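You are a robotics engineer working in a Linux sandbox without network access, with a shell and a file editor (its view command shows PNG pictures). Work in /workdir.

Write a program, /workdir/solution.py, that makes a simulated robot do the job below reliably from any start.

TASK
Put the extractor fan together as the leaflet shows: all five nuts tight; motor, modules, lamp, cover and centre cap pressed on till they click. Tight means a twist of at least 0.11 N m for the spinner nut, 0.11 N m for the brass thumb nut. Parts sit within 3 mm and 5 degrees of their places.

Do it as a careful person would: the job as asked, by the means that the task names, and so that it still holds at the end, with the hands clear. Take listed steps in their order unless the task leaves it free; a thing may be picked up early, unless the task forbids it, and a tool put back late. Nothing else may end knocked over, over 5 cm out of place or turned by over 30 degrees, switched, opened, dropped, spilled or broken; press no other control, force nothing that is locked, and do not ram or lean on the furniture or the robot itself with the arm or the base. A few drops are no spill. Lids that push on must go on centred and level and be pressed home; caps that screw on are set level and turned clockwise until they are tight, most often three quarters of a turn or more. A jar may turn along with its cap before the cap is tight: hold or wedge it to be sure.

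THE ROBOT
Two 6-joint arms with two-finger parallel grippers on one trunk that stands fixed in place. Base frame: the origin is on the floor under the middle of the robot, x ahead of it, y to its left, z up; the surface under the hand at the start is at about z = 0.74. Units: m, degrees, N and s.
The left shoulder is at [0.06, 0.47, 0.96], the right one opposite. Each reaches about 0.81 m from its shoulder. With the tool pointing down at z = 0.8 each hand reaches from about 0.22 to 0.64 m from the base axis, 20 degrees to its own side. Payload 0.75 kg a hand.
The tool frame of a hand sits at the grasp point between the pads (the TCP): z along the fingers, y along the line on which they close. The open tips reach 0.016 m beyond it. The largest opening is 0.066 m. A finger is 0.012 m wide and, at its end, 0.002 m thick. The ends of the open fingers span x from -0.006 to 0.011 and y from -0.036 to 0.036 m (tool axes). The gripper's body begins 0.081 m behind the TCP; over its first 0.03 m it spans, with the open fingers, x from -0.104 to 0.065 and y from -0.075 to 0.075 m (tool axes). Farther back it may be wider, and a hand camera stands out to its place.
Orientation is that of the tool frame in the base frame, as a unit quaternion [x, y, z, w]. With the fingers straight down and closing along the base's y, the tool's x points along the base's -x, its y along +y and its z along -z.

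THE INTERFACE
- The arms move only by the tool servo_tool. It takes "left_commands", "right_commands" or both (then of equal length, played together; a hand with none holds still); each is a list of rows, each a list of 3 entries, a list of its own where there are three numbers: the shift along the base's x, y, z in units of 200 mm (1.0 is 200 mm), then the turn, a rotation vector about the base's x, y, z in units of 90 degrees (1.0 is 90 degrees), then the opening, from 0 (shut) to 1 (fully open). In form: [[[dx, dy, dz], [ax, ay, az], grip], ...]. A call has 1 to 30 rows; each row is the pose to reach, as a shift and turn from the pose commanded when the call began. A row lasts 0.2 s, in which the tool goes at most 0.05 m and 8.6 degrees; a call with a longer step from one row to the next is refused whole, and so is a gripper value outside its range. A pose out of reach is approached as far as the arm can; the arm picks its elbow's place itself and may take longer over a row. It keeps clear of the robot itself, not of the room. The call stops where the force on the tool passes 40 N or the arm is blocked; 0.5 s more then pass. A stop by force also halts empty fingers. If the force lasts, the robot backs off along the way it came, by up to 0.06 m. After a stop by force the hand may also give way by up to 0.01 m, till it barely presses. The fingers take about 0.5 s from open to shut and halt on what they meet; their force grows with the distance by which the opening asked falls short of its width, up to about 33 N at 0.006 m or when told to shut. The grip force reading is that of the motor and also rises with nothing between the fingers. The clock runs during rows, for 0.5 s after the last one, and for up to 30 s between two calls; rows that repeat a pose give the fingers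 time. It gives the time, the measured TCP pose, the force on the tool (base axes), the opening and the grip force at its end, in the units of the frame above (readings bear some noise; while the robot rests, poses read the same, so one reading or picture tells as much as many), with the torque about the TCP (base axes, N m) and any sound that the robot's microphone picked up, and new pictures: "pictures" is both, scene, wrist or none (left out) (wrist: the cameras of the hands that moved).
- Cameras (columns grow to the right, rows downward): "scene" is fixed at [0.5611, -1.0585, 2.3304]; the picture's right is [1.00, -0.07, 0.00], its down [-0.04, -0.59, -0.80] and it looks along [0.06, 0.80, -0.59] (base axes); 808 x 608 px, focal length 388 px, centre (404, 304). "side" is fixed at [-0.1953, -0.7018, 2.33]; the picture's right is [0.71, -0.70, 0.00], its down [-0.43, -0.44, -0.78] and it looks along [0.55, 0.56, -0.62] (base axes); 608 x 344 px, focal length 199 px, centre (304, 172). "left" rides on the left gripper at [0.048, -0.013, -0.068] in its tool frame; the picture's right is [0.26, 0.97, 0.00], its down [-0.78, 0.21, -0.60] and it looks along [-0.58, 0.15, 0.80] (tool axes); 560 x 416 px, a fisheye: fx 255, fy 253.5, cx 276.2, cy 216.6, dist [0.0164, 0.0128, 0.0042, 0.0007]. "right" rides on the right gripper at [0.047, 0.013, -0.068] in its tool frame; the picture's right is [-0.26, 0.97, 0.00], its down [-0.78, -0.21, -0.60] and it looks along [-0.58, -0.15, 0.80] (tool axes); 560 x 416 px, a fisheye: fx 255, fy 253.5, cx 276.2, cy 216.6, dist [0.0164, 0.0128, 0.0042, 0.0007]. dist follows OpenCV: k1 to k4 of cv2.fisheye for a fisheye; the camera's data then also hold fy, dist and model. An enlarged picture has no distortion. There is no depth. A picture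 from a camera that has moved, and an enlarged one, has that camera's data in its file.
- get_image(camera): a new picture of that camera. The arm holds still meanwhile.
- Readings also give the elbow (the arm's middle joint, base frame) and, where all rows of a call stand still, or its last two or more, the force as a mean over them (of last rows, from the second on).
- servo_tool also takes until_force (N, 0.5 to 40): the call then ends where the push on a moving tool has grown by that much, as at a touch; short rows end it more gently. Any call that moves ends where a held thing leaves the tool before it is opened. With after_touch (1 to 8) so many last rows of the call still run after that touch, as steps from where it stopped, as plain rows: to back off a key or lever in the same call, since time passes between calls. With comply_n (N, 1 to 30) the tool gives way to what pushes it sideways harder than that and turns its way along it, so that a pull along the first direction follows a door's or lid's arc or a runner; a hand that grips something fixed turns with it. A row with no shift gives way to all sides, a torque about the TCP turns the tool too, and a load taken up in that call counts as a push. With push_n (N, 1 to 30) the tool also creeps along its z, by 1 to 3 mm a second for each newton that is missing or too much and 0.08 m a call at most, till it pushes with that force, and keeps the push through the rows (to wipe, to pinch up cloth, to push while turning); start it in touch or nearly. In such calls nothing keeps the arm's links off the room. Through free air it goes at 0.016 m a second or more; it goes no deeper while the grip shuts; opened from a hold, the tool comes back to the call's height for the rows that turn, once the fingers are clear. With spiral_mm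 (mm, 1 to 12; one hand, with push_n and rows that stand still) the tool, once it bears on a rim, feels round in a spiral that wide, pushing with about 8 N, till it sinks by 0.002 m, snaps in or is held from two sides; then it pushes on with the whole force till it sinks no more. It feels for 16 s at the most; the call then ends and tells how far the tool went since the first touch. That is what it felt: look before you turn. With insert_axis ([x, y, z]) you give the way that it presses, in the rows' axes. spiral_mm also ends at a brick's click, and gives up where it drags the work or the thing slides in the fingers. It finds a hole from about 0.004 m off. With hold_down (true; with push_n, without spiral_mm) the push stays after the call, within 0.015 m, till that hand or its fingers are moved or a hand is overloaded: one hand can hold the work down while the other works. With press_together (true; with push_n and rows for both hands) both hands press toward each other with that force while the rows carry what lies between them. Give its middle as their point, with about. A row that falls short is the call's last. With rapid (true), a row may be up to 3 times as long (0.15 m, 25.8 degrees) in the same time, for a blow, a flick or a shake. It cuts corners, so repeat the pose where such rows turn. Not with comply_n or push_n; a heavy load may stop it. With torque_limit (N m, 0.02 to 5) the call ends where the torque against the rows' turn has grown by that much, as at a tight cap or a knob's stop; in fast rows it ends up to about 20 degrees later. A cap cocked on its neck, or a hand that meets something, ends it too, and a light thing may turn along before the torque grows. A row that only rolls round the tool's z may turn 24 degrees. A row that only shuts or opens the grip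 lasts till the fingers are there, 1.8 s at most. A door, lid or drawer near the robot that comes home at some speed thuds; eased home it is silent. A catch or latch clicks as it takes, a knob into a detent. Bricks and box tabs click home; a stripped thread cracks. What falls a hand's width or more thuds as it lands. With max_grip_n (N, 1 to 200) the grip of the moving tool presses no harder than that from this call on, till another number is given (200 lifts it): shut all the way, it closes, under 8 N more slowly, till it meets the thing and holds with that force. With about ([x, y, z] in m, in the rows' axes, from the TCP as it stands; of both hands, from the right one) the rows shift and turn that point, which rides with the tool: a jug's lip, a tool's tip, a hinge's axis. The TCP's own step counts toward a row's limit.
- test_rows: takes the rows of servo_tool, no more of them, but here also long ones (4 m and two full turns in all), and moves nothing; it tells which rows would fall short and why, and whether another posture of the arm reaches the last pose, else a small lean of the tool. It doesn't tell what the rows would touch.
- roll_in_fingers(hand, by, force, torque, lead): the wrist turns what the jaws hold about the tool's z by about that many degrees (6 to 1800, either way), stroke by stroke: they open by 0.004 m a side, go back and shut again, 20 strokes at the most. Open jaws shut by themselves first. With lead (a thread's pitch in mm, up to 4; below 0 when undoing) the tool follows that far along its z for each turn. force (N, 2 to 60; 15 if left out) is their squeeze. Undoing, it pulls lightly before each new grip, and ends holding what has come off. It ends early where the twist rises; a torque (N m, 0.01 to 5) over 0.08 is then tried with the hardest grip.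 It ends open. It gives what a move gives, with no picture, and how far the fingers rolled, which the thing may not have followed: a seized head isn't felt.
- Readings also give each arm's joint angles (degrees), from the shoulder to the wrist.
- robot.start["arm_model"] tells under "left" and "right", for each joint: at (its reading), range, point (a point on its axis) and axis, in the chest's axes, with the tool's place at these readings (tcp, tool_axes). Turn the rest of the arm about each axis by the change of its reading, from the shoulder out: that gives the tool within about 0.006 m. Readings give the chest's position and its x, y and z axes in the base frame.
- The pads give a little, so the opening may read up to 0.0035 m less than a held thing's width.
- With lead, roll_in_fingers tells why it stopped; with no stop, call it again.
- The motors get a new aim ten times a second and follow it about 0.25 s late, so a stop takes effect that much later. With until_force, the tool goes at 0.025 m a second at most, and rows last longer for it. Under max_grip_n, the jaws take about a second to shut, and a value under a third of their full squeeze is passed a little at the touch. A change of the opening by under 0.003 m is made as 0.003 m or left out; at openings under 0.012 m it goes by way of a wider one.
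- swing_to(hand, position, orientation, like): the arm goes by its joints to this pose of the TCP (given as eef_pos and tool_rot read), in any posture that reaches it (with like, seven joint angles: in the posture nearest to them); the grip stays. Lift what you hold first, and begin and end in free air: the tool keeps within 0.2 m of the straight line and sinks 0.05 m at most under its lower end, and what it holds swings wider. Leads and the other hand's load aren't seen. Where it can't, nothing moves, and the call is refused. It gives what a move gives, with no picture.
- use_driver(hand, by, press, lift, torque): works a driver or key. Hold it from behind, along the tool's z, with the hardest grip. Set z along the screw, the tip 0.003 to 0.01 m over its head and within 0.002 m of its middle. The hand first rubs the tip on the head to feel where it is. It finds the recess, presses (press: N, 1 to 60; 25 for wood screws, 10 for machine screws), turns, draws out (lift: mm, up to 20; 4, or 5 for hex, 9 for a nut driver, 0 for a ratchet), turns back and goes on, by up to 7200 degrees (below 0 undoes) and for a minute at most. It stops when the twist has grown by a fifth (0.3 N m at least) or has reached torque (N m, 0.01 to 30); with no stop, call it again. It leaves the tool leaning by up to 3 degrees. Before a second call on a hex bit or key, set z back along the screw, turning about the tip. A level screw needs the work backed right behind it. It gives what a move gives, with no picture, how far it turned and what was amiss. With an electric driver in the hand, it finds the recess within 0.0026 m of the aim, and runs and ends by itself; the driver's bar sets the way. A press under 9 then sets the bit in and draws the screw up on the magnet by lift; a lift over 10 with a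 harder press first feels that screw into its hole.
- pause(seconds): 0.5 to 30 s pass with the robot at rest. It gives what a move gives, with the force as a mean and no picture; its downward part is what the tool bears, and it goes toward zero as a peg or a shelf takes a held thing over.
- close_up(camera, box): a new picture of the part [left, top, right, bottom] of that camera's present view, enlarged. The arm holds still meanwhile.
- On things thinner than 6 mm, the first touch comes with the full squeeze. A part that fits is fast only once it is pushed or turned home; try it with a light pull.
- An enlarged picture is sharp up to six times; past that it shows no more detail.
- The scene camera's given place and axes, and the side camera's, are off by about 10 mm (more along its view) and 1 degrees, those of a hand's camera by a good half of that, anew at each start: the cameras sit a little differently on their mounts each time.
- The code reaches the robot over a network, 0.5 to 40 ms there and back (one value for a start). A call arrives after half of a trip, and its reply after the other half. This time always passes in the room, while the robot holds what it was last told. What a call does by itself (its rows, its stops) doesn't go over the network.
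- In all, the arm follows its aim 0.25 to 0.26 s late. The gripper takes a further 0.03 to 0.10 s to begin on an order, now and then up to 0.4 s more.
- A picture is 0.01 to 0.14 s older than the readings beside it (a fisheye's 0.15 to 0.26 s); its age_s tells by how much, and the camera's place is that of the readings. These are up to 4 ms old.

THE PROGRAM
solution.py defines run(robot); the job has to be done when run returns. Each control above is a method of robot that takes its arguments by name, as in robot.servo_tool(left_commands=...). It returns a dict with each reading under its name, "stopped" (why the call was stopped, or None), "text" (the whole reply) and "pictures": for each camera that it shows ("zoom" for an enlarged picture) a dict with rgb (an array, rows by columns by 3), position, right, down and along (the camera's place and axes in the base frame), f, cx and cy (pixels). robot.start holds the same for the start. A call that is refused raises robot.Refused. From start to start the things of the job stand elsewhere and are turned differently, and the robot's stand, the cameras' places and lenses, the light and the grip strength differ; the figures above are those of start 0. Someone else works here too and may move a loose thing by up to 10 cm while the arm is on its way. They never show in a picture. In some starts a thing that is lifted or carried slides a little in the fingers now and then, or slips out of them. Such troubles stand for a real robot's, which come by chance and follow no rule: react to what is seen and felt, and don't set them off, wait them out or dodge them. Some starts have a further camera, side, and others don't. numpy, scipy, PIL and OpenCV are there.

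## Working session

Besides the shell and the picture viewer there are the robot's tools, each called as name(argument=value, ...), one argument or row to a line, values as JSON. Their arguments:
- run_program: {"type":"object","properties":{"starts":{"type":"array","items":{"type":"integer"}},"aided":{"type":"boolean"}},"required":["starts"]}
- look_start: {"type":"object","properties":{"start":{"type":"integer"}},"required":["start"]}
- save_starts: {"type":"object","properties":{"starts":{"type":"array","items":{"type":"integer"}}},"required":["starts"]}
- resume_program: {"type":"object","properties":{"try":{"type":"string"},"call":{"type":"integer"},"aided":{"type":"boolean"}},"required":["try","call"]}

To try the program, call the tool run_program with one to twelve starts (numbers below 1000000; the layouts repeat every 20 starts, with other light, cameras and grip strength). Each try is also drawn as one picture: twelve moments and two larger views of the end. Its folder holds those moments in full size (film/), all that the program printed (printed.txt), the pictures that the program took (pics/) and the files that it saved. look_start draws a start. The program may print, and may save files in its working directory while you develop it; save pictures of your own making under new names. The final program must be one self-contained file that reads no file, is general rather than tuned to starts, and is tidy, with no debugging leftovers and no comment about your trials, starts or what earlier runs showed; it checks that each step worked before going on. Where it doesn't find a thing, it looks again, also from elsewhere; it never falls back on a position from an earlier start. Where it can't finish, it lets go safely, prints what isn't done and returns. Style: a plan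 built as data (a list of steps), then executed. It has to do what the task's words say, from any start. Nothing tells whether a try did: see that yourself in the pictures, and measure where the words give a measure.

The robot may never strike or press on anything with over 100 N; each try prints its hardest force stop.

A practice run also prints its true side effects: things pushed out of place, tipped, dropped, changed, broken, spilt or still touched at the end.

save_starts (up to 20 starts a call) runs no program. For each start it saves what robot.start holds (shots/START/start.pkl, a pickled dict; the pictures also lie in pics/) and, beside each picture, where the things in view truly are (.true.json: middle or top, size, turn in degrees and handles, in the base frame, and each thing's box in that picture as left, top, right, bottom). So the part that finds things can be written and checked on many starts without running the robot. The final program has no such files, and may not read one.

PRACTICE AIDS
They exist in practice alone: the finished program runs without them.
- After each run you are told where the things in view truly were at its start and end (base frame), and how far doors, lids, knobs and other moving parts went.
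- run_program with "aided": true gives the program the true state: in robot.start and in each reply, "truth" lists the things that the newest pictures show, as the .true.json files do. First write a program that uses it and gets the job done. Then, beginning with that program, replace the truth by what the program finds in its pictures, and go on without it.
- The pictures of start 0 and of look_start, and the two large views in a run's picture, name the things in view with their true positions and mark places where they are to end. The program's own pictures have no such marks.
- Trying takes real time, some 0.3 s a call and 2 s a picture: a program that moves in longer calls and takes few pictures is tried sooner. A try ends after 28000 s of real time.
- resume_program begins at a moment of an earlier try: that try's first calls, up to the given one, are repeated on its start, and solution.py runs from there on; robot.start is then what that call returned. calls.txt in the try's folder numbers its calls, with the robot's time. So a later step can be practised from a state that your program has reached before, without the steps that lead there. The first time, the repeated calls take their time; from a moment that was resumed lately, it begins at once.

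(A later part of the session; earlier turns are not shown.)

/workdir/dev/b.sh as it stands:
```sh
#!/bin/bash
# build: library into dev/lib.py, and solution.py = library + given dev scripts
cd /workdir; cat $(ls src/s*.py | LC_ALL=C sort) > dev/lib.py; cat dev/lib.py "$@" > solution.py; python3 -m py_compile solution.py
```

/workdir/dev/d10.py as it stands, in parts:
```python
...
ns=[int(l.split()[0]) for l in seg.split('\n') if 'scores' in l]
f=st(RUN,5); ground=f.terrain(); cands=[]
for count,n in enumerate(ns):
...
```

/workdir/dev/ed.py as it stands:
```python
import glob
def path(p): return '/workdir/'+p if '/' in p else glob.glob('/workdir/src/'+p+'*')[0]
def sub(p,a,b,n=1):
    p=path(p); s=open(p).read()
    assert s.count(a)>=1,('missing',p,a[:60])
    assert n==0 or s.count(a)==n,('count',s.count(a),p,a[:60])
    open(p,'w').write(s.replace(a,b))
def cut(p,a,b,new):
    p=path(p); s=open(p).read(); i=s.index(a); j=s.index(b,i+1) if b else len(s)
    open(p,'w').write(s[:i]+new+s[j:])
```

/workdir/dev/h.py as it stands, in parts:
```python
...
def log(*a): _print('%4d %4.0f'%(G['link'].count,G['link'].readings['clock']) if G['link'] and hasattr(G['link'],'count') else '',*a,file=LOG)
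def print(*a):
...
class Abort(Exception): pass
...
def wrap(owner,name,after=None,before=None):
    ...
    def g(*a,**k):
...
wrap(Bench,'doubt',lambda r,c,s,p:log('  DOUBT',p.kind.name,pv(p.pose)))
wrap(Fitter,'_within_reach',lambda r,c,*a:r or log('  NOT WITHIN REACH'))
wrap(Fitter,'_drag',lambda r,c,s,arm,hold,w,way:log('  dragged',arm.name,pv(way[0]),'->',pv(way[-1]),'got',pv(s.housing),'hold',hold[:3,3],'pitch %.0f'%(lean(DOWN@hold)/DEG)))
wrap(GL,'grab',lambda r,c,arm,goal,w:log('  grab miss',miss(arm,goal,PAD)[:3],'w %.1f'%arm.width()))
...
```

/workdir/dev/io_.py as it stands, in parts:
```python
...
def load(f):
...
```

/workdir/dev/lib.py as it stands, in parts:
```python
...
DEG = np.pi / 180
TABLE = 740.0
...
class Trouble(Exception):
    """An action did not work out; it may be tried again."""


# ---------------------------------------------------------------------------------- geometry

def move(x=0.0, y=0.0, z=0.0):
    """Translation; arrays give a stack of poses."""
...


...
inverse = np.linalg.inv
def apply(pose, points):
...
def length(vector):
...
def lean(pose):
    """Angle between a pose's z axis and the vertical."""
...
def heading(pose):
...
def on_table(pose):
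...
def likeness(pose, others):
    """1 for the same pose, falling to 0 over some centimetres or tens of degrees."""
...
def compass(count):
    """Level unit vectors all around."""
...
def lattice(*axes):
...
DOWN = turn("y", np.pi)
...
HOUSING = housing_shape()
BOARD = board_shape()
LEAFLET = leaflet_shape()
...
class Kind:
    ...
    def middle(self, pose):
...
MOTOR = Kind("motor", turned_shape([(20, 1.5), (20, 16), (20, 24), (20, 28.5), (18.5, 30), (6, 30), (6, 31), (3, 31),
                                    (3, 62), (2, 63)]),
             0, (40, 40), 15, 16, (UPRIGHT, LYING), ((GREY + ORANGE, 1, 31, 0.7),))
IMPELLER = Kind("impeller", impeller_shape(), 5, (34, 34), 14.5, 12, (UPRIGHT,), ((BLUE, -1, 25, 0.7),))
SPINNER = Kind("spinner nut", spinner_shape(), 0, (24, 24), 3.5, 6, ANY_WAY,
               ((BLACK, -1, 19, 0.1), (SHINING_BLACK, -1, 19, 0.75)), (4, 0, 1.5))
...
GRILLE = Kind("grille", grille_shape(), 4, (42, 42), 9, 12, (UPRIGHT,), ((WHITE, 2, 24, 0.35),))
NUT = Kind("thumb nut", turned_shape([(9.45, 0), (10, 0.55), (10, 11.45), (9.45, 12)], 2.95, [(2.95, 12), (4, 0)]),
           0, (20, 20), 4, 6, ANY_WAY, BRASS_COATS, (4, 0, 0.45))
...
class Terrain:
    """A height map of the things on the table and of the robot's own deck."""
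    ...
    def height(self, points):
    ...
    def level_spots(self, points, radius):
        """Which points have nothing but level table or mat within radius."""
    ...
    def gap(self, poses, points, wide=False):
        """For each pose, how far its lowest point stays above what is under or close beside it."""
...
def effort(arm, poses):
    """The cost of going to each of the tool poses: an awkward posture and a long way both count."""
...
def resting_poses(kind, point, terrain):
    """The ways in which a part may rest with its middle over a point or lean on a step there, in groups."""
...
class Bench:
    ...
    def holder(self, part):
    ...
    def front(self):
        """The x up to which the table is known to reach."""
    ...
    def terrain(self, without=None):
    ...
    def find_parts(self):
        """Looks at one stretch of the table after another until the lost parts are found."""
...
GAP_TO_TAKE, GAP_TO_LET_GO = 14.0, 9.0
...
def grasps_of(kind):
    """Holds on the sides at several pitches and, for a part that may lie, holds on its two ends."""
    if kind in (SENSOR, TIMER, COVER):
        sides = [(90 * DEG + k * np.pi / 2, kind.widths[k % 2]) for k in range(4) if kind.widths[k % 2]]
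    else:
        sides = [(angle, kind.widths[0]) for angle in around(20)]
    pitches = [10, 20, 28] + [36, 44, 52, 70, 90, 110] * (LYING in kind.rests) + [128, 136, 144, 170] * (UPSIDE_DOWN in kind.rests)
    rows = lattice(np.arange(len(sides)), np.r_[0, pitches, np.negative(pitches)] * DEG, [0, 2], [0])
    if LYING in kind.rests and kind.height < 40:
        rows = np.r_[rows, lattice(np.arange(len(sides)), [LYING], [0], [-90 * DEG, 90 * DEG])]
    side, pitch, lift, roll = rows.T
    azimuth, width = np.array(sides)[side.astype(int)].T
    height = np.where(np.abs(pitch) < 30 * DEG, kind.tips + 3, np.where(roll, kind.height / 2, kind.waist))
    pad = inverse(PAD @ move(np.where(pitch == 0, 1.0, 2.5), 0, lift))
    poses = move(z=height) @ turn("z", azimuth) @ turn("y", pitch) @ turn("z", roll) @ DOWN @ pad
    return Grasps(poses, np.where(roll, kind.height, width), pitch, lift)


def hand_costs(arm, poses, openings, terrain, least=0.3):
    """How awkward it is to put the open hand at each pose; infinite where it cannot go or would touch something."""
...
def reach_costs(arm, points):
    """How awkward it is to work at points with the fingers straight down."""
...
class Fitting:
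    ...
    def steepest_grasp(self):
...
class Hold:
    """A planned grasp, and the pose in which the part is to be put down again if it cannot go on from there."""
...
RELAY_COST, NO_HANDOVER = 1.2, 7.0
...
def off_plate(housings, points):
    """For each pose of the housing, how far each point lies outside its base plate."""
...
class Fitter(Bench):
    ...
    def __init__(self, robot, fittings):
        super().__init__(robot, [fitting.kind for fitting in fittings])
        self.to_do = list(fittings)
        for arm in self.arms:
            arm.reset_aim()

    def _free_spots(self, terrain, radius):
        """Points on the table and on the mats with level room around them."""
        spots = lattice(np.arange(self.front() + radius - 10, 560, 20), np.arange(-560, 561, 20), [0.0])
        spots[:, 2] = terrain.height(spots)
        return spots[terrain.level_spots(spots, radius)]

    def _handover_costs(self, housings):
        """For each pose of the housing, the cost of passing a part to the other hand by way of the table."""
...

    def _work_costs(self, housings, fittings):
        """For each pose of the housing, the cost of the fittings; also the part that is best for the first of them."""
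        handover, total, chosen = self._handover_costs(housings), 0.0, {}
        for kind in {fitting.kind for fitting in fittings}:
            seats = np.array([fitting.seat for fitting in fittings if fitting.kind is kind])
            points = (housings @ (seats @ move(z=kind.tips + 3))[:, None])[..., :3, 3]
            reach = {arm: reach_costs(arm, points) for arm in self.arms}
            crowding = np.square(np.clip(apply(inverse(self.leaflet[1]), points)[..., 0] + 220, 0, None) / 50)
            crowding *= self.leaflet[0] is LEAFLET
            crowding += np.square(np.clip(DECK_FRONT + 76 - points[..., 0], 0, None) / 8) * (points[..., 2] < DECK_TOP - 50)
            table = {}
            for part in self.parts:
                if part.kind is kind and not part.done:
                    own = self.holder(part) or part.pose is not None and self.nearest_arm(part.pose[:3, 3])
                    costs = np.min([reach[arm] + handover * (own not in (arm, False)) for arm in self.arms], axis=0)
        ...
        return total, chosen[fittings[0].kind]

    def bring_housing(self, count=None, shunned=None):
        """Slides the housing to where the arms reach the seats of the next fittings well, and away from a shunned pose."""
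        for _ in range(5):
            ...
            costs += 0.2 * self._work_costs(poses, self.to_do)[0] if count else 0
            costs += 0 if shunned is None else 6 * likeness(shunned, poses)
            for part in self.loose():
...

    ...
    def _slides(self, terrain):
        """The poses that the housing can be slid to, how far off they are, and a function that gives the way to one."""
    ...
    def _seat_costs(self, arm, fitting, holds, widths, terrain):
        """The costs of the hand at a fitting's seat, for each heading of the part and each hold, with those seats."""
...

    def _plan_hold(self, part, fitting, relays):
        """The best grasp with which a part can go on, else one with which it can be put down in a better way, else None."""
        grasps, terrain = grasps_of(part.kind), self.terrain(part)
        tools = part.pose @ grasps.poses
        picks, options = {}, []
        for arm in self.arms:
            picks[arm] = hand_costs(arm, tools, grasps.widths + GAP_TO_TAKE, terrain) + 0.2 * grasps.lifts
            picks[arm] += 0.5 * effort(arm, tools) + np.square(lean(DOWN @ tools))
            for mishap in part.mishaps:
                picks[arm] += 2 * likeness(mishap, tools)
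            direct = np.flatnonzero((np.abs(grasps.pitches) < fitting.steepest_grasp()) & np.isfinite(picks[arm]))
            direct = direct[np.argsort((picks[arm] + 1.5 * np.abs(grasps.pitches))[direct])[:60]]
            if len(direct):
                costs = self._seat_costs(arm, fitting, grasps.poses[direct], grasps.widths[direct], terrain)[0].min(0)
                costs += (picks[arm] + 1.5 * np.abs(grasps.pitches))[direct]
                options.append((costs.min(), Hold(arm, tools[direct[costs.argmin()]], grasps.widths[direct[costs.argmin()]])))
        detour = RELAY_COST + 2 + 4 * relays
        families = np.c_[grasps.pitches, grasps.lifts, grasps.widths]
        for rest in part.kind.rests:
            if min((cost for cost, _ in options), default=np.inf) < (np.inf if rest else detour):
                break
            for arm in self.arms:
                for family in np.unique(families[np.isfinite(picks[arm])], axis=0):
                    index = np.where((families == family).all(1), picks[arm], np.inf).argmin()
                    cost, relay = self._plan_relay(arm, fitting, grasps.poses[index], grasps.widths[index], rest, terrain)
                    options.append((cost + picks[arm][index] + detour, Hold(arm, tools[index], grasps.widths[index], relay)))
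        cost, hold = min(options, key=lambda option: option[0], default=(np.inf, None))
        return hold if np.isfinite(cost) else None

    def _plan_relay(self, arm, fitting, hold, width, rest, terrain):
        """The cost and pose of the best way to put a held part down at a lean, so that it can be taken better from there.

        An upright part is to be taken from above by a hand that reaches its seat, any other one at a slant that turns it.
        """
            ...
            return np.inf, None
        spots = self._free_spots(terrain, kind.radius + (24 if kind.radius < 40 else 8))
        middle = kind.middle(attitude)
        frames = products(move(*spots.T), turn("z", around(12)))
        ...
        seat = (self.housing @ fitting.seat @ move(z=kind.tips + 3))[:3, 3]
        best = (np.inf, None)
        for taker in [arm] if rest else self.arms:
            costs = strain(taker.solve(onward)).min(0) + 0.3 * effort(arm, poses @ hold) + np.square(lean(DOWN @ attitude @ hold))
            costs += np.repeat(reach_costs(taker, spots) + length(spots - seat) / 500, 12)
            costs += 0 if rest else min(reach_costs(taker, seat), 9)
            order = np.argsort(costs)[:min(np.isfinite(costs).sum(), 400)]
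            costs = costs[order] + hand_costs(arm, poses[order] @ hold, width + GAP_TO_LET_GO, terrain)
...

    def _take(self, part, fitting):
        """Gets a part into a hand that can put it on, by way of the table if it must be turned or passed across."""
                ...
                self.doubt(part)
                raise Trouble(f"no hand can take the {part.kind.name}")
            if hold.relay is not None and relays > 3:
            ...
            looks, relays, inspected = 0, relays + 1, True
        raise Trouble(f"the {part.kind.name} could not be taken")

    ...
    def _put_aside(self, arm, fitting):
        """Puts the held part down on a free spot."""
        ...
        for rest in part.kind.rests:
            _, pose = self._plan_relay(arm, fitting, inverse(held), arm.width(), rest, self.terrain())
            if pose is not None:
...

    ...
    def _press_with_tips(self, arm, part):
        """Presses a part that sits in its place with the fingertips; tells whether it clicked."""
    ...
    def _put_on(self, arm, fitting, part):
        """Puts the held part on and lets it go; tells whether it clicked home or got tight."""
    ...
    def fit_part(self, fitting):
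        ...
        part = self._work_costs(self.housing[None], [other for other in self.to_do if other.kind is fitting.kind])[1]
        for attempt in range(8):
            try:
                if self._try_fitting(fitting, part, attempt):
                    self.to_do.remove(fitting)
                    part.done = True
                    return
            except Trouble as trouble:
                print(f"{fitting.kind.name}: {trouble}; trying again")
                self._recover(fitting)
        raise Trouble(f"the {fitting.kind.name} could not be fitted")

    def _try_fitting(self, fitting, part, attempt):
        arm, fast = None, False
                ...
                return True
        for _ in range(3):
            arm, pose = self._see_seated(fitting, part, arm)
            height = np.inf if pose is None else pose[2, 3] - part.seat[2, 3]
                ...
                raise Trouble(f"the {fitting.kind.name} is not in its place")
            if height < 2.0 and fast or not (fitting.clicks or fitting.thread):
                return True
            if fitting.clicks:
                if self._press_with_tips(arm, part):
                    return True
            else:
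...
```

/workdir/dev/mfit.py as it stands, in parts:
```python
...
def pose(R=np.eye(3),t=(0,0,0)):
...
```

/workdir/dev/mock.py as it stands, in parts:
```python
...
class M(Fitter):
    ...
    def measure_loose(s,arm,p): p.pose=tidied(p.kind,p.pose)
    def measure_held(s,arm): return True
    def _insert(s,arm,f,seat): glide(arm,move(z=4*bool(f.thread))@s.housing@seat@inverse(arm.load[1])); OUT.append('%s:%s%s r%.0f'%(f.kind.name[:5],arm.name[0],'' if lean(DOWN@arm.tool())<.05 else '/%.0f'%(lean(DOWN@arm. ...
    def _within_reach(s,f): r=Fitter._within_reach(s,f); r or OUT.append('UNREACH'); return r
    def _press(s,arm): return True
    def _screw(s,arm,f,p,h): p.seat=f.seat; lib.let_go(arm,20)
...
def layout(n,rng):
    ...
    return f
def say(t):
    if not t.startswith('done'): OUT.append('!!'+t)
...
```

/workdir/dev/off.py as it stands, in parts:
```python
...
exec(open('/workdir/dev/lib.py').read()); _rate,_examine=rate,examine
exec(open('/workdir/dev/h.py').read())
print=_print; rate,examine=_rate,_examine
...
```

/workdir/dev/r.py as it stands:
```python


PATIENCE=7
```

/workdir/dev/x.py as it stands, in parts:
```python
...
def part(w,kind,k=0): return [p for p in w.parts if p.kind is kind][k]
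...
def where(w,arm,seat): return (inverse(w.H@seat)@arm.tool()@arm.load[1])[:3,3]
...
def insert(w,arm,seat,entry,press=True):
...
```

View /workdir/pics/a.png

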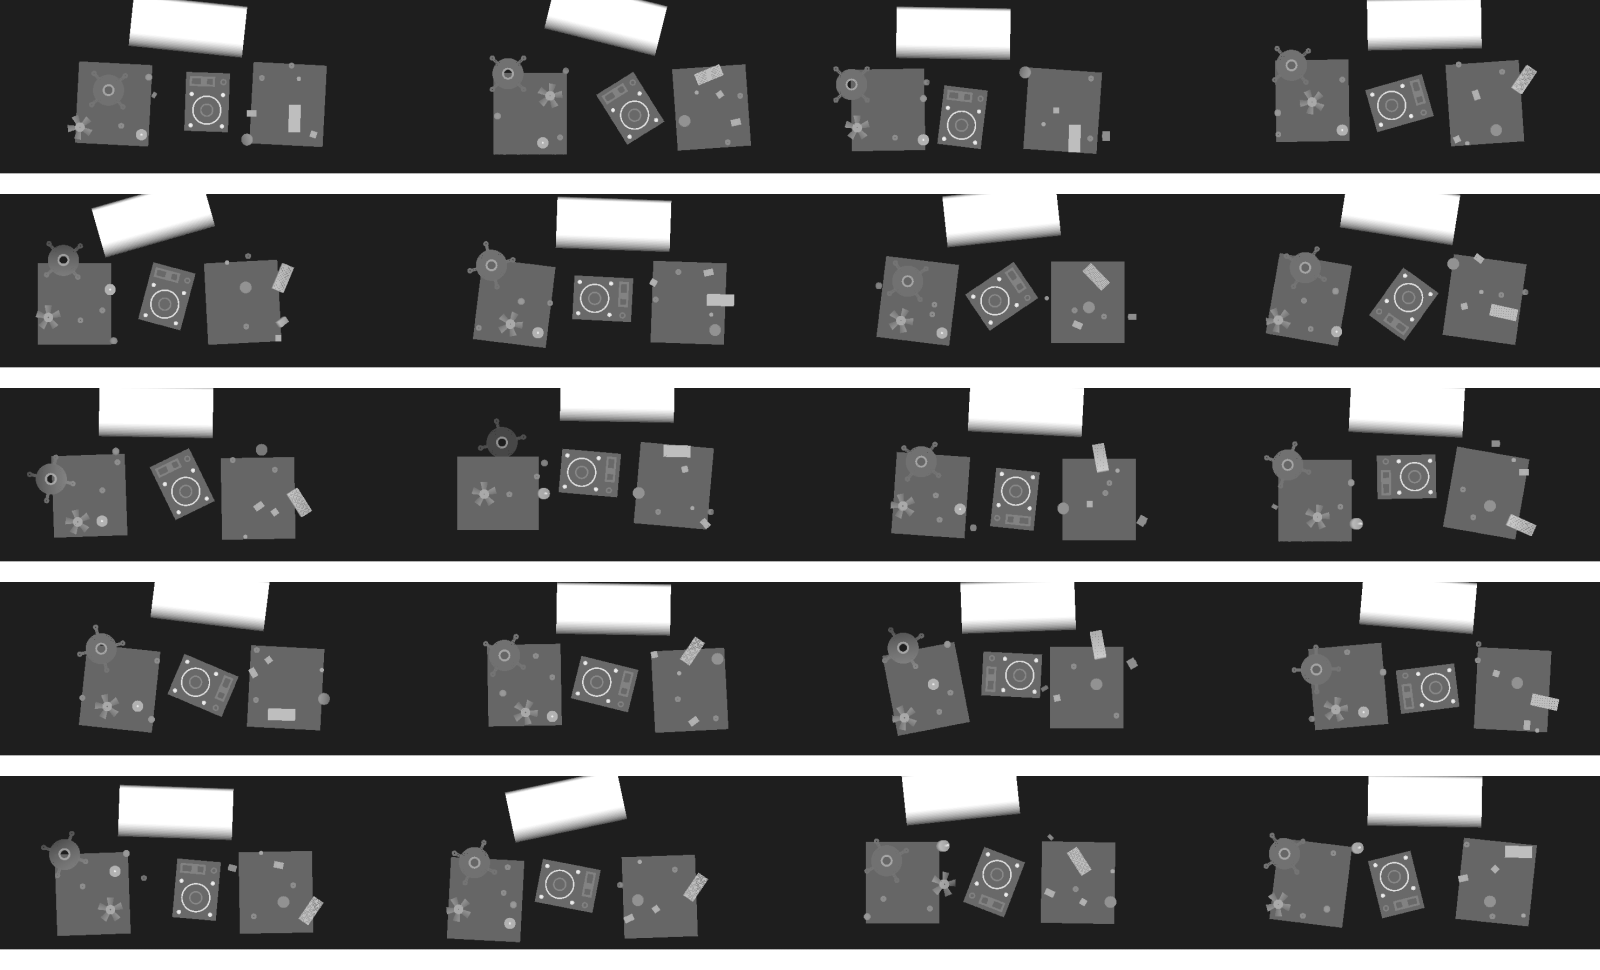

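```bash
cd /workdir/dev; cat > /tmp/a.py <<'E'
import sys; sys.path.insert(0,'/workdir/dev')
from mock import *
np.set_printoptions(precision=2)
for n in map(int,sys.argv[1:]):
    f=layout(n,np.random.default_rng(n)); lib.print=say
    others=f.terrain(HOUSING); poses,d,way=f._slides(others); c=f._work_costs(poses,f.to_do)[0]
    print(n,f.front(),len(poses),'here',c[d==0])
    h=np.round(heading(poses)/DEG)
    for a in np.unique(h)[::2]:
        i=np.where(h==a,c,np.inf).argmin(); print(a,poses[i,:2,3],'%.1f'%c[i],'d %.0f'%d[i],'ho %.1f'%f._handover_costs(poses[i][None])[0],np.array([f._work_costs(poses[i][None],[x])[0][0] for x in f.to_do]).round(1))
E
python3 /tmp/a.py 4
```

```text
4 243.0 2610 here [31.78]
-175.0 [351. 182.] 9.6 d 525 ho 1.4 [0.  0.  0.  1.4 1.4 1.4 1.4 0.  0.  0.  0.  0.  1.4]
-155.0 [366. 197.] 9.6 d 497 ho 1.4 [0.  0.  0.  1.4 1.4 1.4 1.4 0.  0.  0.  0.  0.  1.4]
-135.0 [366. 182.] 9.6 d 476 ho 1.4 [0.  0.  0.  1.4 1.4 1.4 1.4 0.  0.  0.  0.  0.  1.4]
-115.0 [351. 182.] 9.6 d 362 ho 1.4 [0.  0.  0.  1.4 1.4 1.4 1.4 0.  0.  0.  0.  0.  1.4]
-95.0 [321. 182.] 9.6 d 415 ho 1.4 [0.  0.  0.  1.4 1.4 1.4 1.4 0.  0.  0.  0.  0.  1.4]
-75.0 [351. 197.] 9.6 d 285 ho 1.4 [0.  0.  0.  1.4 1.4 1.4 1.4 0.  0.  0.  0.  0.  1.4]
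-55.0 [366. 182.] 9.6 d 301 ho 1.4 [0.  0.  0.  1.4 1.4 1.4 1.4 0.  0.  0.  0.  0.  1.4]
-35.0 [366. 197.] 9.6 d 333 ho 1.4 [0.  0.  0.  1.4 1.4 1.4 1.4 0.  0.  0.  0.  0.  1.4]
-15.0 [366. 197.] 9.6 d 212 ho 1.4 [0.  0.  0.  1.4 1.4 1.4 1.4 0.  0.  0.  0.  0.  1.4]
5.0 [351. 212.] 9.6 d 332 ho 1.4 [0.  0.  0.  1.4 1.4 1.4 1.4 0.  0.  0.  0.  0.  1.4]
25.0 [366. 197.] 9.6 d 279 ho 1.4 [0.  0.  0.  1.4 1.4 1.4 1.4 0.  0.  0.  0.  0.  1.4]
45.0 [366. 182.] 9.6 d 361 ho 1.4 [0.  0.  0.  1.4 1.4 1.4 1.4 0.  0.  0.  0.  0.  1.4]
65.0 [351. 182.] 9.6 d 362 ho 1.4 [0.  0.  0.  1.4 1.4 1.4 1.4 0.  0.  0.  0.  0.  1.4]
85.0 [336. 182.] 9.6 d 363 ho 1.4 [0.  0.  0.  1.4 1.4 1.4 1.4 0.  0.  0.  0.  0.  1.4]
105.0 [351. 197.] 9.6 d 400 ho 1.4 [0.  0.  0.  1.4 1.4 1.4 1.4 0.  0.  0.  0.  0.  1.4]
125.0 [366. 122.] 9.2 d 446 ho 1.4 [0.  0.  0.  1.4 1.4 1.4 1.4 0.  0.2 0.1 0.  0.  1.4]
145.0 [366. 197.] 9.6 d 590 ho 1.4 [0.  0.  0.  1.4 1.4 1.4 1.4 0.  0.  0.  0.  0.  1.4]
165.0 [381. 212.] 9.6 d 511 ho 1.4 [0.  0.  0.  1.4 1.4 1.4 1.4 0.  0.  0.  0.  0.  1.4]
```

```bash
cd /workdir; cat > /tmp/e.py <<'E'
from ed import *
sub('s1_','''    """An action did not work out; it may be tried again."""
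''','''    """An action did not work out; it may be tried again."""


class Stuck(Trouble):
    """There is no way to go on while the housing stands where it does."""
''')
cut('s8_','    def _free_spots','    def _work_costs','''    def _free_spots(self, terrain):
        """Points on the table and on the mats with level room around them."""
        spots = lattice(np.arange(self.front() + 28, 560, 20), np.arange(-560, 561, 20), [0.0])
        spots[:, 2] = terrain.height(spots)
        return spots[terrain.level_spots(spots, 38)]

    def _handover_costs(self, housings):
        """For each pose of the housing, the cost of passing a part to the other hand by way of the table."""
        spots = self._free_spots(self.terrain(HOUSING))
        costs = RELAY_COST + sum(reach_costs(arm, spots) for arm in self.arms)
        spots, costs = spots[np.isfinite(costs)], costs[np.isfinite(costs)]
        return np.where(off_plate(housings, spots) > 55, costs, NO_HANDOVER).min(1, initial=NO_HANDOVER)

''')
sub('s8_','''count=None, shunned=None):
        """Slides the housing to where the arms reach the seats of the next fittings well, and away from a shunned pose."""''','''count=None, shunned=()):
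        """Slides the housing to where the arms reach the seats of the next fittings well, and away from shunned poses."""''')
sub('s8_','costs += 0 if shunned is None else 6 * likeness(shunned, poses)','costs += sum(6 * likeness(pose, poses) for pose in shunned)')
cut('s8_','    def _within_reach','    def _plan_hold','''    def _servers(self, fitting):
        """The arms that get to a fitting's seat, holding the part in any way that will do."""
        grasps, terrain = grasps_of(fitting.kind), self.terrain()
        direct = np.abs(grasps.pitches) < fitting.steepest_grasp()
        return [arm for arm in self.arms
                if np.isfinite(self._seat_costs(arm, fitting, grasps.poses[direct], grasps.widths[direct], terrain)[0]).any()]

''')
sub('s8_','''                break
            for arm in self.arms:
                for family in''','''                break
            servers = self._servers(fitting)
            for arm in self.arms:
                for family in''')
sub('s8_','self._plan_relay(arm, fitting, grasps.poses[index], grasps.widths[index], rest, terrain)','self._plan_relay(arm, servers, fitting, grasps.poses[index], grasps.widths[index], rest, terrain)')
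sub('s8_','def _plan_relay(self, arm, fitting, hold','def _plan_relay(self, arm, takers, fitting, hold')
sub('s8_','An upright part is to be taken from above by a hand that reaches its seat, any other one at a slant that turns it.','An upright part is to be taken from above by one of the takers, any other by the same hand at a slant that turns it.')
sub('s8_','self._plan_relay(arm, fitting, inverse(held)','self._plan_relay(arm, self.arms, fitting, inverse(held)')
sub('s8_','''        spots = self._free_spots(terrain, kind.radius + (24 if kind.radius < 40 else 8))
''','''        spots = self._free_spots(terrain)
''')
sub('s8_','''        best = (np.inf, None)
        for taker in [arm] if rest else self.arms:
''','''        outline = kind.hull[length(kind.hull[:, :2]) > 24][::3]
        cramped = (terrain.gap(poses, outline, wide=True) < -1) | (apply(poses, outline)[..., 0].min(1) < self.front() - 10) if len(outline) else False
        best = (np.inf, None)
        for taker in [arm] if rest else takers:
''')
sub('s8_','''        outline = kind.hull[length(kind.hull[:, :2]) > 24][::3]
        cramped = (terrain.gap(poses, outline, wide=True) < -1) | (apply(poses, outline)[..., 0].min(1) < self.front() - 10) if len(outline) else False
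''','''        cramped = terrain.gap(poses, kind.hull, wide=True) < -1 if kind.radius > 25 else False
''')
sub('s8_','''            costs += 0 if rest else min(reach_costs(taker, seat), 9)
''','''            costs += np.where(cramped, np.inf, 0 if rest else min(reach_costs(taker, seat), 9))
''')
sub('s8_','raise Trouble(f"no hand can take','raise Stuck(f"no hand can take')
sub('s8_','raise Trouble(f"the {part.kind.name} could not be taken")','raise Stuck(f"the {part.kind.name} could not be taken")')
sub('s8_','''        for attempt in range(8):
            try:
                if self._try_fitting(fitting, part, attempt):
                    self.to_do.remove(fitting)
                    part.done = True
                    return
            except Trouble as trouble:
                print(f"{fitting.kind.name}: {trouble}; trying again")
''','''        shunned = []
        for attempt in range(8):
            try:
                if attempt % 3 == 2 and self.holder(part):
                    self._put_aside(self.holder(part), fitting)
                self._try_fitting(fitting, part, shunned)
                self.to_do.remove(fitting)
                part.done = True
                return
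            except Trouble as trouble:
                print(f"{fitting.kind.name}: {trouble}; trying again")
                shunned += [self.housing] * (isinstance(trouble, Stuck) or attempt == 4)
''')
cut('s8_','    def _try_fitting','        for _ in range(3):\n            arm, pose','''    def _try_fitting(self, fitting, part, shunned):
        arm, fast = None, False
        if part.seat is None:
            if not self.holder(part):
                if shunned or self._work_costs(self.housing[None], [fitting])[0][0] > 4:
                    self.bring_housing(1, shunned)
                if not self._servers(fitting):
                    raise Stuck(f"no hand gets to the place of the {fitting.kind.name}")
            arm = self.holder(part) or self._take(part, fitting)
            fast = self._put_on(arm, fitting, part)
            if fast and fitting.clicks:
                return
''')
sub('s8_','''not (fitting.clicks or fitting.thread):
                return True
            if fitting.clicks:
                if self._press_with_tips(arm, part):
                    return True''','''not (fitting.clicks or fitting.thread):
                return
            if fitting.clicks:
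                if self._press_with_tips(arm, part):
                    return''')
sub('dev/h.py',"wrap(Fitter,'_within_reach',lambda r,c,*a:r or log('  NOT WITHIN REACH'))\n","")
cut('dev/mock.py',"    def _within_reach","    def _press(s,arm)","")
E
cd dev; PYTHONPATH=. python3 /tmp/e.py; cd ..;  dev/b.sh dev/r.py dev/h.py; cd dev; cat > mk2.sh <<'E'
#!/bin/bash
cd /workdir/dev; export OMP_NUM_THREADS=1 OPENBLAS_NUM_THREADS=1
a=(); b=(); i=0; for n in "$@"; do if ((i++%2)); then a+=($n); else b+=($n); fi; done
python3 mock.py "${a[@]}" > /tmp/m0.txt 2>&1 & python3 mock.py "${b[@]}" > /tmp/m1.txt 2>&1; wait
sort -n /tmp/m0.txt /tmp/m1.txt | sed -E 's/ (motor|impel|spinn|lamp|humid|timer|termi|grill|thumb|centr):[lr](\/[0-9]+)? r[0-9]+//g; s/\[relay ([a-z]+) (.) L([0-9]+)>([0-9]+) \[[^]]*\]\]/\1:\2\3>\4/g' | cut -c1-600
E
chmod +x mk2.sh; ./mk2.sh 4 24 44 64 84 104 8 28 48 68 2 42 17 57
```

```text
2 22s sim 280 [drag l [371.   5.] -7>-177] timer:r90>90 timer:r90>0 centr:r22>0
4 46s sim 369 [drag l [351. 185.] -15>-5] spinn:l34>0 lamp:r0>0 humid:r0>0 timer:r23>0 termi:r9>0 thumb:r0>0 thumb:r0>0 centr:r0>0
8 23s sim 288 [drag l [386. 122.] 26>-114] spinn:l34>0 thumb:r0>0 thumb:r0>0 centr:r0>0
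17 14s sim 227 [drag l [368.  19.] -101>-171] thumb:r34>0
24 35s sim 366 [drag l [390.  93.] 117>107] lamp:r0>0 humid:r0>0 timer:r23>0 termi:r9>0 thumb:r0>0 centr:r0>0
28 24s sim 299 [drag l [355. 138.] 8>-112] spinn:l34>0 thumb:r0>0 thumb:r0>0 centr:r0>0
42 26s sim 315 [drag l [371.   5.] -57>-177] humid:r90>90 humid:r90>0 timer:r90>90 timer:r90>0 centr:r22>0
44 36s sim 369 [drag l [374. 146.] 34>44] lamp:r0>0 humid:r0>0 timer:r23>0 termi:r9>0 thumb:r0>0 thumb:r0>0 centr:r0>0
48 19s sim 257 [drag l [374.   6.] -179>-179] spinn:l34>0 thumb:r0>0
57 27s sim 322 [drag l [375.  80.] 173>-137] thumb:l180>90 thumb:l90>0 thumb:l180>90 thumb:l90>0 thumb:r0>0 thumb:r34>0
64 43s sim 391 [drag l [336. 180.] 3>3] spinn:l34>0 lamp:r0>0 humid:r0>0 timer:r23>0 termi:r9>0 thumb:r90>90 thumb:r90>0 thumb:r0>0 centr:r0>0
68 19s sim 264 [drag l [374.   5.] -140>-180] spinn:l34>0 thumb:r0>0
84 39s sim 384 [drag l [387. 211.] -81>-101] spinn:l34>0 timer:r23>0 termi:r9>0 thumb:l90>90 thumb:l90>0 thumb:r0>0 thumb:r0>0 centr:r0>0
104 45s sim 372 [drag l [336. 181.] -39>1] spinn:l34>0 lamp:r0>0 humid:r0>0 timer:r23>0 termi:r9>0 thumb:r0>0 thumb:r0>0 centr:r0>0
```

```bash
cd /workdir/dev; python3 - <<'E'
from ed import *
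sub('dev/mock.py',"def say(t):","""def scatter(f,rng):
    dy=rng.uniform(-150,150)-(f.boards[0][1,3]+f.boards[1][1,3])/2; dx=rng.uniform(375,450)-(f.boards[0][0,3]+f.boards[1][0,3])/2
    for i in (0,1): f.boards[i]=move(dx,dy)@f.boards[i]
    f.housing=move(dx,dy)@f.housing; f.leaflet=(LEAFLET,move(dx,dy)@f.leaflet[1])
    for p in f.parts: p.lost=True
    G=Terrain([(BOARD,on_table(b)) for b in f.boards.values()]); T=f.terrain(); nuts=0; placed=[]
    for p in sorted(f.parts,key=lambda p:-p.kind.radius):
        k=p.kind; side=0 if k in (MOTOR,IMPELLER,GRILLE,SPINNER) else 1
        if k is NUT: side=nuts%2; nuts+=1
        while True:
            c=np.r_[f.boards[side][:2,3]+rng.uniform(-1,1,2)*[160,145]+[10,0],0]
            if c[0]-k.radius<f.boards[side][0,3]-175 or any(length((c-q)[:2])<k.radius+r+18 for q,r in placed): continue
            if T.height(c+compass(24)*(k.radius+15)).max()>TABLE+9.5 or not any(np.isfinite(reach_costs(a,c+[0,0,765])) for a in f.arms): continue
            break
        placed.append((c,k.radius)); groups=resting_poses(k,c,G); under=G.height(c+compass(24)*min(k.radius,6))
        if np.ptp(under)>5 and len(groups[-1])<200 and lean(groups[-1][0])>.02: A=groups[-1]
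        else:
            rest=rng.choice(k.rests) if rng.random()<.15 and G.level_spots(c[None],k.radius+3)[0] else 0
            A=np.concatenate([g for g in groups if abs(lean(g[0])-rest)<.01]); A=A[G.gap(A,k.hull)>-.5] if (G.gap(A,k.hull)>-.5).any() else groups[-1]; A=A[k.middle(A)[:,2]<k.middle(A)[:,2].min()+1]
        p.pose=A[rng.integers(len(A))]; p.lost=False
    return f
def say(t):""")
sub('dev/mock.py',"f=layout(n,np.random.default_rng(n)); lib.print=say","f=layout(n,np.random.default_rng(n)); f=scatter(f,np.random.default_rng(n)) if n>=200 else f; lib.print=say")
sub('dev/mock.py',"    def measure_held(","    def find_parts(s):\n        for p in s.parts: p.lost=False\n    def measure_held(")
E
time ./mk2.sh $(seq 200 239)
```

```text
200 14s sim 221 [drag l [329.  21.] -103>-93] thumb:r18>0
201 37s sim 336 [drag l [349.  86.] 69>59] lamp:r0>0 humid:r0>0 timer:r12>0 termi:r0>0 thumb:l34>0 centr:r0>0
202 32s sim 313 [drag r [322.  16.] 132>-88] spinn:l180>90 spinn:l90>0 timer:r180>90 timer:r90>0 thumb:l18>0
203 12s sim 229 [drag l [307.  51.] -121>-91] spinn:l34>0
204 27s sim 302 [drag r [341.  10.] -160>-90] motor:l12>0 thumb:l34>0 thumb:r180>90 thumb:r90>0
205 15s sim 251 [drag l [396. 111.] -89>-129] thumb:r0>0 thumb:r34>0
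206 20s sim 272 [drag l [399. 121.] -70>-130] thumb:r0>0 thumb:r0>0 centr:r0>0
207 10s sim 210 [drag r [323.  -4.] -105>-95]
208 39s sim 350 [drag l [384.  93.] 49>119] lamp:r0>0 humid:r0>0 timer:r12>0 termi:r0>0 thumb:r0>0 centr:r0>0
209 10s sim 211 [drag r [315.  -4.] 19>-91]
210 14s sim 240 [drag l [327.  37.] 104>-86] spinn:l34>0
211 17s sim 225 [drag r [313.  23.] -90>-90] motor:l12>0
212 10s sim 212 [drag l [319.  20.] 117>-93]
213 10s sim 210 [drag l [323.  24.] 157>-93]
214 35s sim 368 [drag r [379. -98.] 125>-115] motor:l0>0 impel:l0>0 spinn:l0>0 timer:r180>90 timer:r90>0 grill:l0>0 thumb:l34>0
215 27s sim 344 [drag l [343.  91.] 102>112] lamp:r0>0 humid:r90>90 humid:r90>0 termi:r0>0 thumb:r34>0
216 27s sim 283 [drag l [396. 122.] 4>-116] humid:r28>0 thumb:r0>0 thumb:r0>0 centr:r0>0
217 22s sim 294 [drag l [385.   8.] -117>-177] spinn:l34>0 thumb:l90>0 thumb:r34>0
218 36s sim 299 [drag l [420. 187.] -168>-158] spinn:l34>0 lamp:r0>0 humid:r0>0 termi:r0>0 thumb:r0>0 !!thumb nut: no hand can take the thumb nut; trying again [drag l [497. 236.] -158>-178] !!thumb nut: no hand can take the thumb nut; trying again [drag l [473. 138.] -178>132] !!thumb nut: no hand can take the thumb nut; trying again FAILED
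219 10s sim 213 [drag l [315.  23.] 110>-90]
220 26s sim 288 [drag l [388. 115.] -5>-135] thumb:r0>0 thumb:l18>0 thumb:r0>0 centr:r0>0
221 19s sim 243 [drag r [311.  11.] -146>-86] lamp:r90>0 thumb:r18>0
222 12s sim 224 [drag l [340.  11.] 144>-86] thumb:r90>0
223 32s sim 354 [drag l [409. 102.] -78>-138] timer:r90>90 timer:r90>0 thumb:l90>90 thumb:l90>0 thumb:r18>0 thumb:r18>0 centr:r0>0
224 19s sim 286 [drag l [313.  27.] -158>-88] spinn:l180>90 spinn:l90>0 thumb:r90>0
225 24s sim 297 [drag l [319.  26.] 149>-91] spinn:l180>90 spinn:l90>0 lamp:r90>90 lamp:r90>0
226 16s sim 239 [drag l [341.  26.] -146>-86] motor:l12>0 spinn:l90>0
227 13s sim 214 [drag r [318.  18.] -17>-87] thumb:l18>0
228 10s sim 228 [drag l [367.   3.] -69>-179]
229 34s sim 394 [drag l [415. 110.] -102>-122] motor:l12>0 spinn:l34>0 timer:r180>90 timer:r90>0 thumb:l34>0 thumb:r180>90 thumb:r90>0 thumb:r18>0 centr:r0>0
230 29s sim 310 [drag r [ 373. -104.] 177>-113] motor:l0>0 impel:l0>0 spinn:l0>0 thumb:r18>0
231 18s sim 258 [drag r [334.  23.] -49>-89] spinn:l34>0 thumb:l34>0
232 17s sim 264 [drag l [330.  22.] 119>-91] thumb:r90>90 thumb:r90>0
233 10s sim 235 [drag r [312. -49.] -66>-6]
234 37s sim 350 [drag l [368.  76.] 48>58] motor:l23>0 lamp:r0>0 humid:r0>0 timer:r23>0 termi:r0>0 centr:r0>0
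235 16s sim 253 [drag r [315.  25.] -63>-83] thumb:l180>90 thumb:l90>0
236 24s sim 300 [drag l [303.  53.] -33>-83] spinn:l90>0 humid:r90>90 humid:r90>0 timer:r90>90 timer:r90>0
237 22s sim 281 [drag l [316.  11.] 91>-79] lamp:r90>90 lamp:r90>0 thumb:l90>0 thumb:r34>0
238 11s sim 227 [drag r [349.   4.] -36>-86] thumb:r90>0
239 21s sim 249 [drag r [311. -29.] -160>-90] thumb:l18>0
real	7m33.697s
user	13m32.415s
sys	0m12.437s
```

```bash
cd /workdir/dev; cat > /tmp/a.py <<'E'
import sys; sys.path.insert(0,'/workdir/dev')
from mock import *
np.set_printoptions(precision=2)
n=218; f=scatter(layout(n,np.random.default_rng(n)),np.random.default_rng(n))
print([b[:2,3] for b in f.boards.values()])
for p in f.parts:
    if p.kind is NUT: print(p.pose[:3,3],lean(p.pose)/DEG,[length((p.pose-a.shoulder)[:2,3]) for a in f.arms],[reach_costs(a,p.pose[:3,3]) for a in f.arms])
E
python3 /tmp/a.py
```

```text
[array([ 420.36, -180.85]), array([419.36, 469.15])]
[401.93 536.43 749.3 ] 0.0 [np.float64(348.110503227936), np.float64(1062.7736726733697)] [np.float64(0.004971676602557203), np.float64(inf)]
[ 409.06 -163.75  749.3 ] 0.0 [np.float64(723.5111980201302), np.float64(464.1451540381002)] [np.float64(inf), np.float64(0.0)]
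[275.29 576.09 744.6 ] 33.75 [np.float64(239.78446239796597), np.float64(1067.8773119011807)] [np.float64(0.5982078018963944), np.float64(inf)]
[393.84 -73.33 749.3 ] 0.0 [np.float64(637.6757529177243), np.float64(518.252236439294)] [np.float64(inf), np.float64(0.05029340642516856)]
```

```bash
cd /workdir/dev; python3 - <<'E'
from ed import *
sub('s7_',"* DEG, [0, 2], [0])","* DEG, [0, 2, 4], [0])")
sub('s8_',"+ 0.2 * grasps.lifts","+ 0.4 * (grasps.lifts / 2) ** 4")
E
cd ..; dev/b.sh dev/r.py dev/h.py; dev/mk2.sh 218 4
```

```text
4 72s sim 369 [drag l [351. 185.] -15>-5] spinn:l34>0 lamp:r0>0 humid:r0>0 timer:r23>0 termi:r9>0 thumb:r0>0 thumb:r0>0 centr:r0>0
218 75s sim 352 [drag l [420. 187.] -168>-158] spinn:l34>0 lamp:r0>0 humid:r0>0 termi:r0>0 thumb:r0>0 thumb:l34>0 thumb:r0>0 centr:r0>0
```

```bash
cd /workdir/dev; python3 - <<'E'
from ed import *
cut('s8_','    def _plan_hold','    def _plan_relay','''    def _plan_hold(self, part, fitting, relays):
        """The best grasp with which a part can go on, else one with which it can be put down in a better way, else None."""
        grasps, terrain = grasps_of(part.kind), self.terrain(part)
        tools = part.pose @ grasps.poses
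        families = np.c_[grasps.pitches, grasps.lifts, grasps.widths]
        picks, least, best = [], np.inf, None
        for arm in self.arms:
            costs = hand_costs(arm, tools, grasps.widths + GAP_TO_TAKE, terrain) + 0.4 * (grasps.lifts / 2) ** 4
            costs += 0.5 * effort(arm, tools) + np.square(lean(DOWN @ tools))
            costs += sum(2 * likeness(mishap, tools) for mishap in part.mishaps)
            for family in np.unique(families[np.isfinite(costs)], axis=0):
                index = np.where((families == family).all(1), costs, np.inf).argmin()
                picks.append((costs[index], arm, index))
            costs += np.where(np.abs(grasps.pitches) < fitting.steepest_grasp(), 1.5 * np.abs(grasps.pitches), np.inf)
            direct = np.argsort(costs)[:min(np.isfinite(costs).sum(), 60)]
            if len(direct):
                costs = costs[direct] + self._seat_costs(arm, fitting, grasps.poses[direct], grasps.widths[direct], terrain)[0].min(0)
                if costs.min() < least:
                    least, best = costs.min(), Hold(arm, tools[direct[costs.argmin()]], grasps.widths[direct[costs.argmin()]])
        detour = RELAY_COST + 2 + 4 * relays
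        for rest in part.kind.rests:
            if least < (np.inf if rest else detour):
                break
            servers = self._servers(fitting)
            for pick, arm, index in sorted(picks, key=lambda entry: entry[0]):
                if pick + detour < least:
                    cost, relay = self._plan_relay(arm, servers, fitting, grasps.poses[index], grasps.widths[index], rest, terrain)
                    if cost + pick + detour < least:
                        least, best = cost + pick + detour, Hold(arm, tools[index], grasps.widths[index], relay)
        return best

''')
E
cd ..; dev/b.sh dev/r.py dev/h.py; dev/mk2.sh 218 4 10 14 0 11
```

```text
0 13s sim 262 [drag r [338.  18.] -2>-92] thumb:l90>90 thumb:l90>0
4 35s sim 369 [drag l [351. 185.] -15>-5] spinn:l34>0 lamp:r0>0 humid:r0>0 timer:r23>0 termi:r9>0 thumb:r0>0 thumb:r0>0 centr:r0>0
10 17s sim 274 [drag r [316. -11.] 174>-86] spinn:l180>90 spinn:l90>0 timer:r90>0
11 14s sim 262 [drag r [325.  20.] 91>-89] humid:r90>0 thumb:l90>0
14 23s sim 288 [drag r [457.   9.] 87>-51] [drag r [327.  16.] -51>-91] spinn:l0>0 lamp:r90>90 lamp:r90>0 timer:r90>0
218 30s sim 352 [drag l [420. 187.] -168>-158] spinn:l34>0 lamp:r0>0 humid:r0>0 termi:r0>0 thumb:r0>0 thumb:l34>0 thumb:r0>0 centr:r0>0
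```

```bash
cd /workdir; sed -i 's/ground=f.terrain()/ground=f.terrain(LEAFLET)/' dev/d10.py; export OMP_NUM_THREADS=1; (python3 dev/d10.py 053_start32; python3 dev/d10.py 053_start36) & python3 dev/d10.py 053_start38; wait; python3 - <<'E'
import pickle,numpy as np
np.set_printoptions(precision=0,suppress=True)
for r in (32,36,38):
    C=pickle.load(open('/tmp/off/c_053_start%d.pkl'%r,'rb'))
    for k in ('thumb nut','terminal cover'):
        print(r,k,' '.join('%.2f%s'%(s,p[:3,3]) for n,kk,s,p in sorted(C,key=lambda c:-c[2]) if kk==k and s>.3)[:600])
E
```

```text
32 thumb nut 0.77[ 573. -221.  741.] 0.77[ 382. -214.  748.] 0.77[ 567. -219.  748.] 0.75[ 567. -218.  749.] 0.72[397. 429. 749.] 0.72[397. 429. 749.] 0.72[397. 429. 749.] 0.71[401. 429. 742.] 0.70[ 565. -218.  749.] 0.70[535. 147. 739.] 0.68[534. 148. 746.] 0.68[398. 432. 741.] 0.68[ 565. -218.  749.] 0.51[ 566. -216.  748.] 0.40[ 540. -275.  748.] 0.40[ 542. -277.  748.] 0.39[ 522. -267.  748.] 0.39[ 364. -465.  750.] 0.38[ 383. -461.  759.] 0.38[ 523. -267.  747.] 0.37[ 365. -464.  750.] 0.37[ 365. -464.  750.] 0.36[ 380. -472.  750.] 0.36[ 383. -461.  759.] 0.35[ 380. -473.  750.] 0.35[ 536. -253.  760
32 terminal cover 0.80[ 323. -307.  748.] 0.72[ 326. -307.  749.] 0.69[ 326. -307.  749.] 0.63[ 327. -308.  749.] 0.52[361. -44. 751.] 0.49[572. 359. 740.] 0.42[457.  74. 750.] 0.39[575. 360. 740.] 0.38[606. 356. 739.] 0.37[474. -98. 750.] 0.31[ 336. -236.  746.] 0.31[407. -90. 761.]
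36 thumb nut 0.79[412. 425. 748.] 0.76[412. 426. 748.] 0.74[ 521. -351.  747.] 0.72[ 405. -352.  748.] 0.71[438. 198. 741.] 0.71[438. 198. 737.] 0.64[ 404. -354.  747.] 0.62[ 519. -348.  748.] 0.62[411. 425. 747.] 0.56[ 405. -352.  748.] 0.51[ 518. -348.  749.] 0.45[ 478. -121.  751.] 0.45[ 478. -121.  751.] 0.43[ 486. -127.  751.] 0.41[ 459. -138.  750.] 0.41[ 459. -138.  750.] 0.32[ 338. -335.  759.] 0.30[ 353. -302.  759.]
36 terminal cover 0.65[ 309. -418.  749.] 0.41[516. 491. 745.] 0.40[329. -55. 751.] 0.40[483.  15. 758.] 0.39[514. 488. 748.] 0.36[ 305. -377.  750.] 0.35[584. 261. 740.] 0.32[336.  69. 751.]
38 thumb nut 0.73[ 427. -266.  748.] 0.72[372. 444. 748.] 0.71[ 427. -264.  747.] 0.70[341. 272. 748.] 0.65[341. 271. 748.] 0.63[372. 447. 746.] 0.50[ 623. -169.  749.] 0.46[ 623. -169.  749.] 0.45[ 623. -169.  749.] 0.40[ 388. -286.  759.] 0.40[ 427. -266.  748.] 0.37[ 385. -290.  749.] 0.36[ 390. -299.  748.] 0.36[ 385. -290.  749.] 0.35[ 386. -305.  749.] 0.34[ 378. -390.  759.] 0.33[ 610. -166.  750.] 0.33[ 381. -415.  759.] 0.31[645. 334. 740.] 0.30[ 386. -390.  760.] 0.30[ 385. -414.  759.]
38 terminal cover 0.78[ 530. -277.  750.] 0.54[349.  23. 758.] 0.53[510. 440. 747.] 0.52[354.  15. 751.] 0.46[407. 121. 750.] 0.45[507. 437. 749.] 0.43[415. 122. 757.] 0.42[ 529. -278.  749.] 0.40[528. 414. 749.] 0.39[664. 254. 740.] 0.36[631. 302. 740.] 0.35[638. 220. 740.] 0.35[478. -48. 750.] 0.35[506. 452. 753.] 0.34[464. -36. 747.] 0.32[487.  79. 749.]
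```

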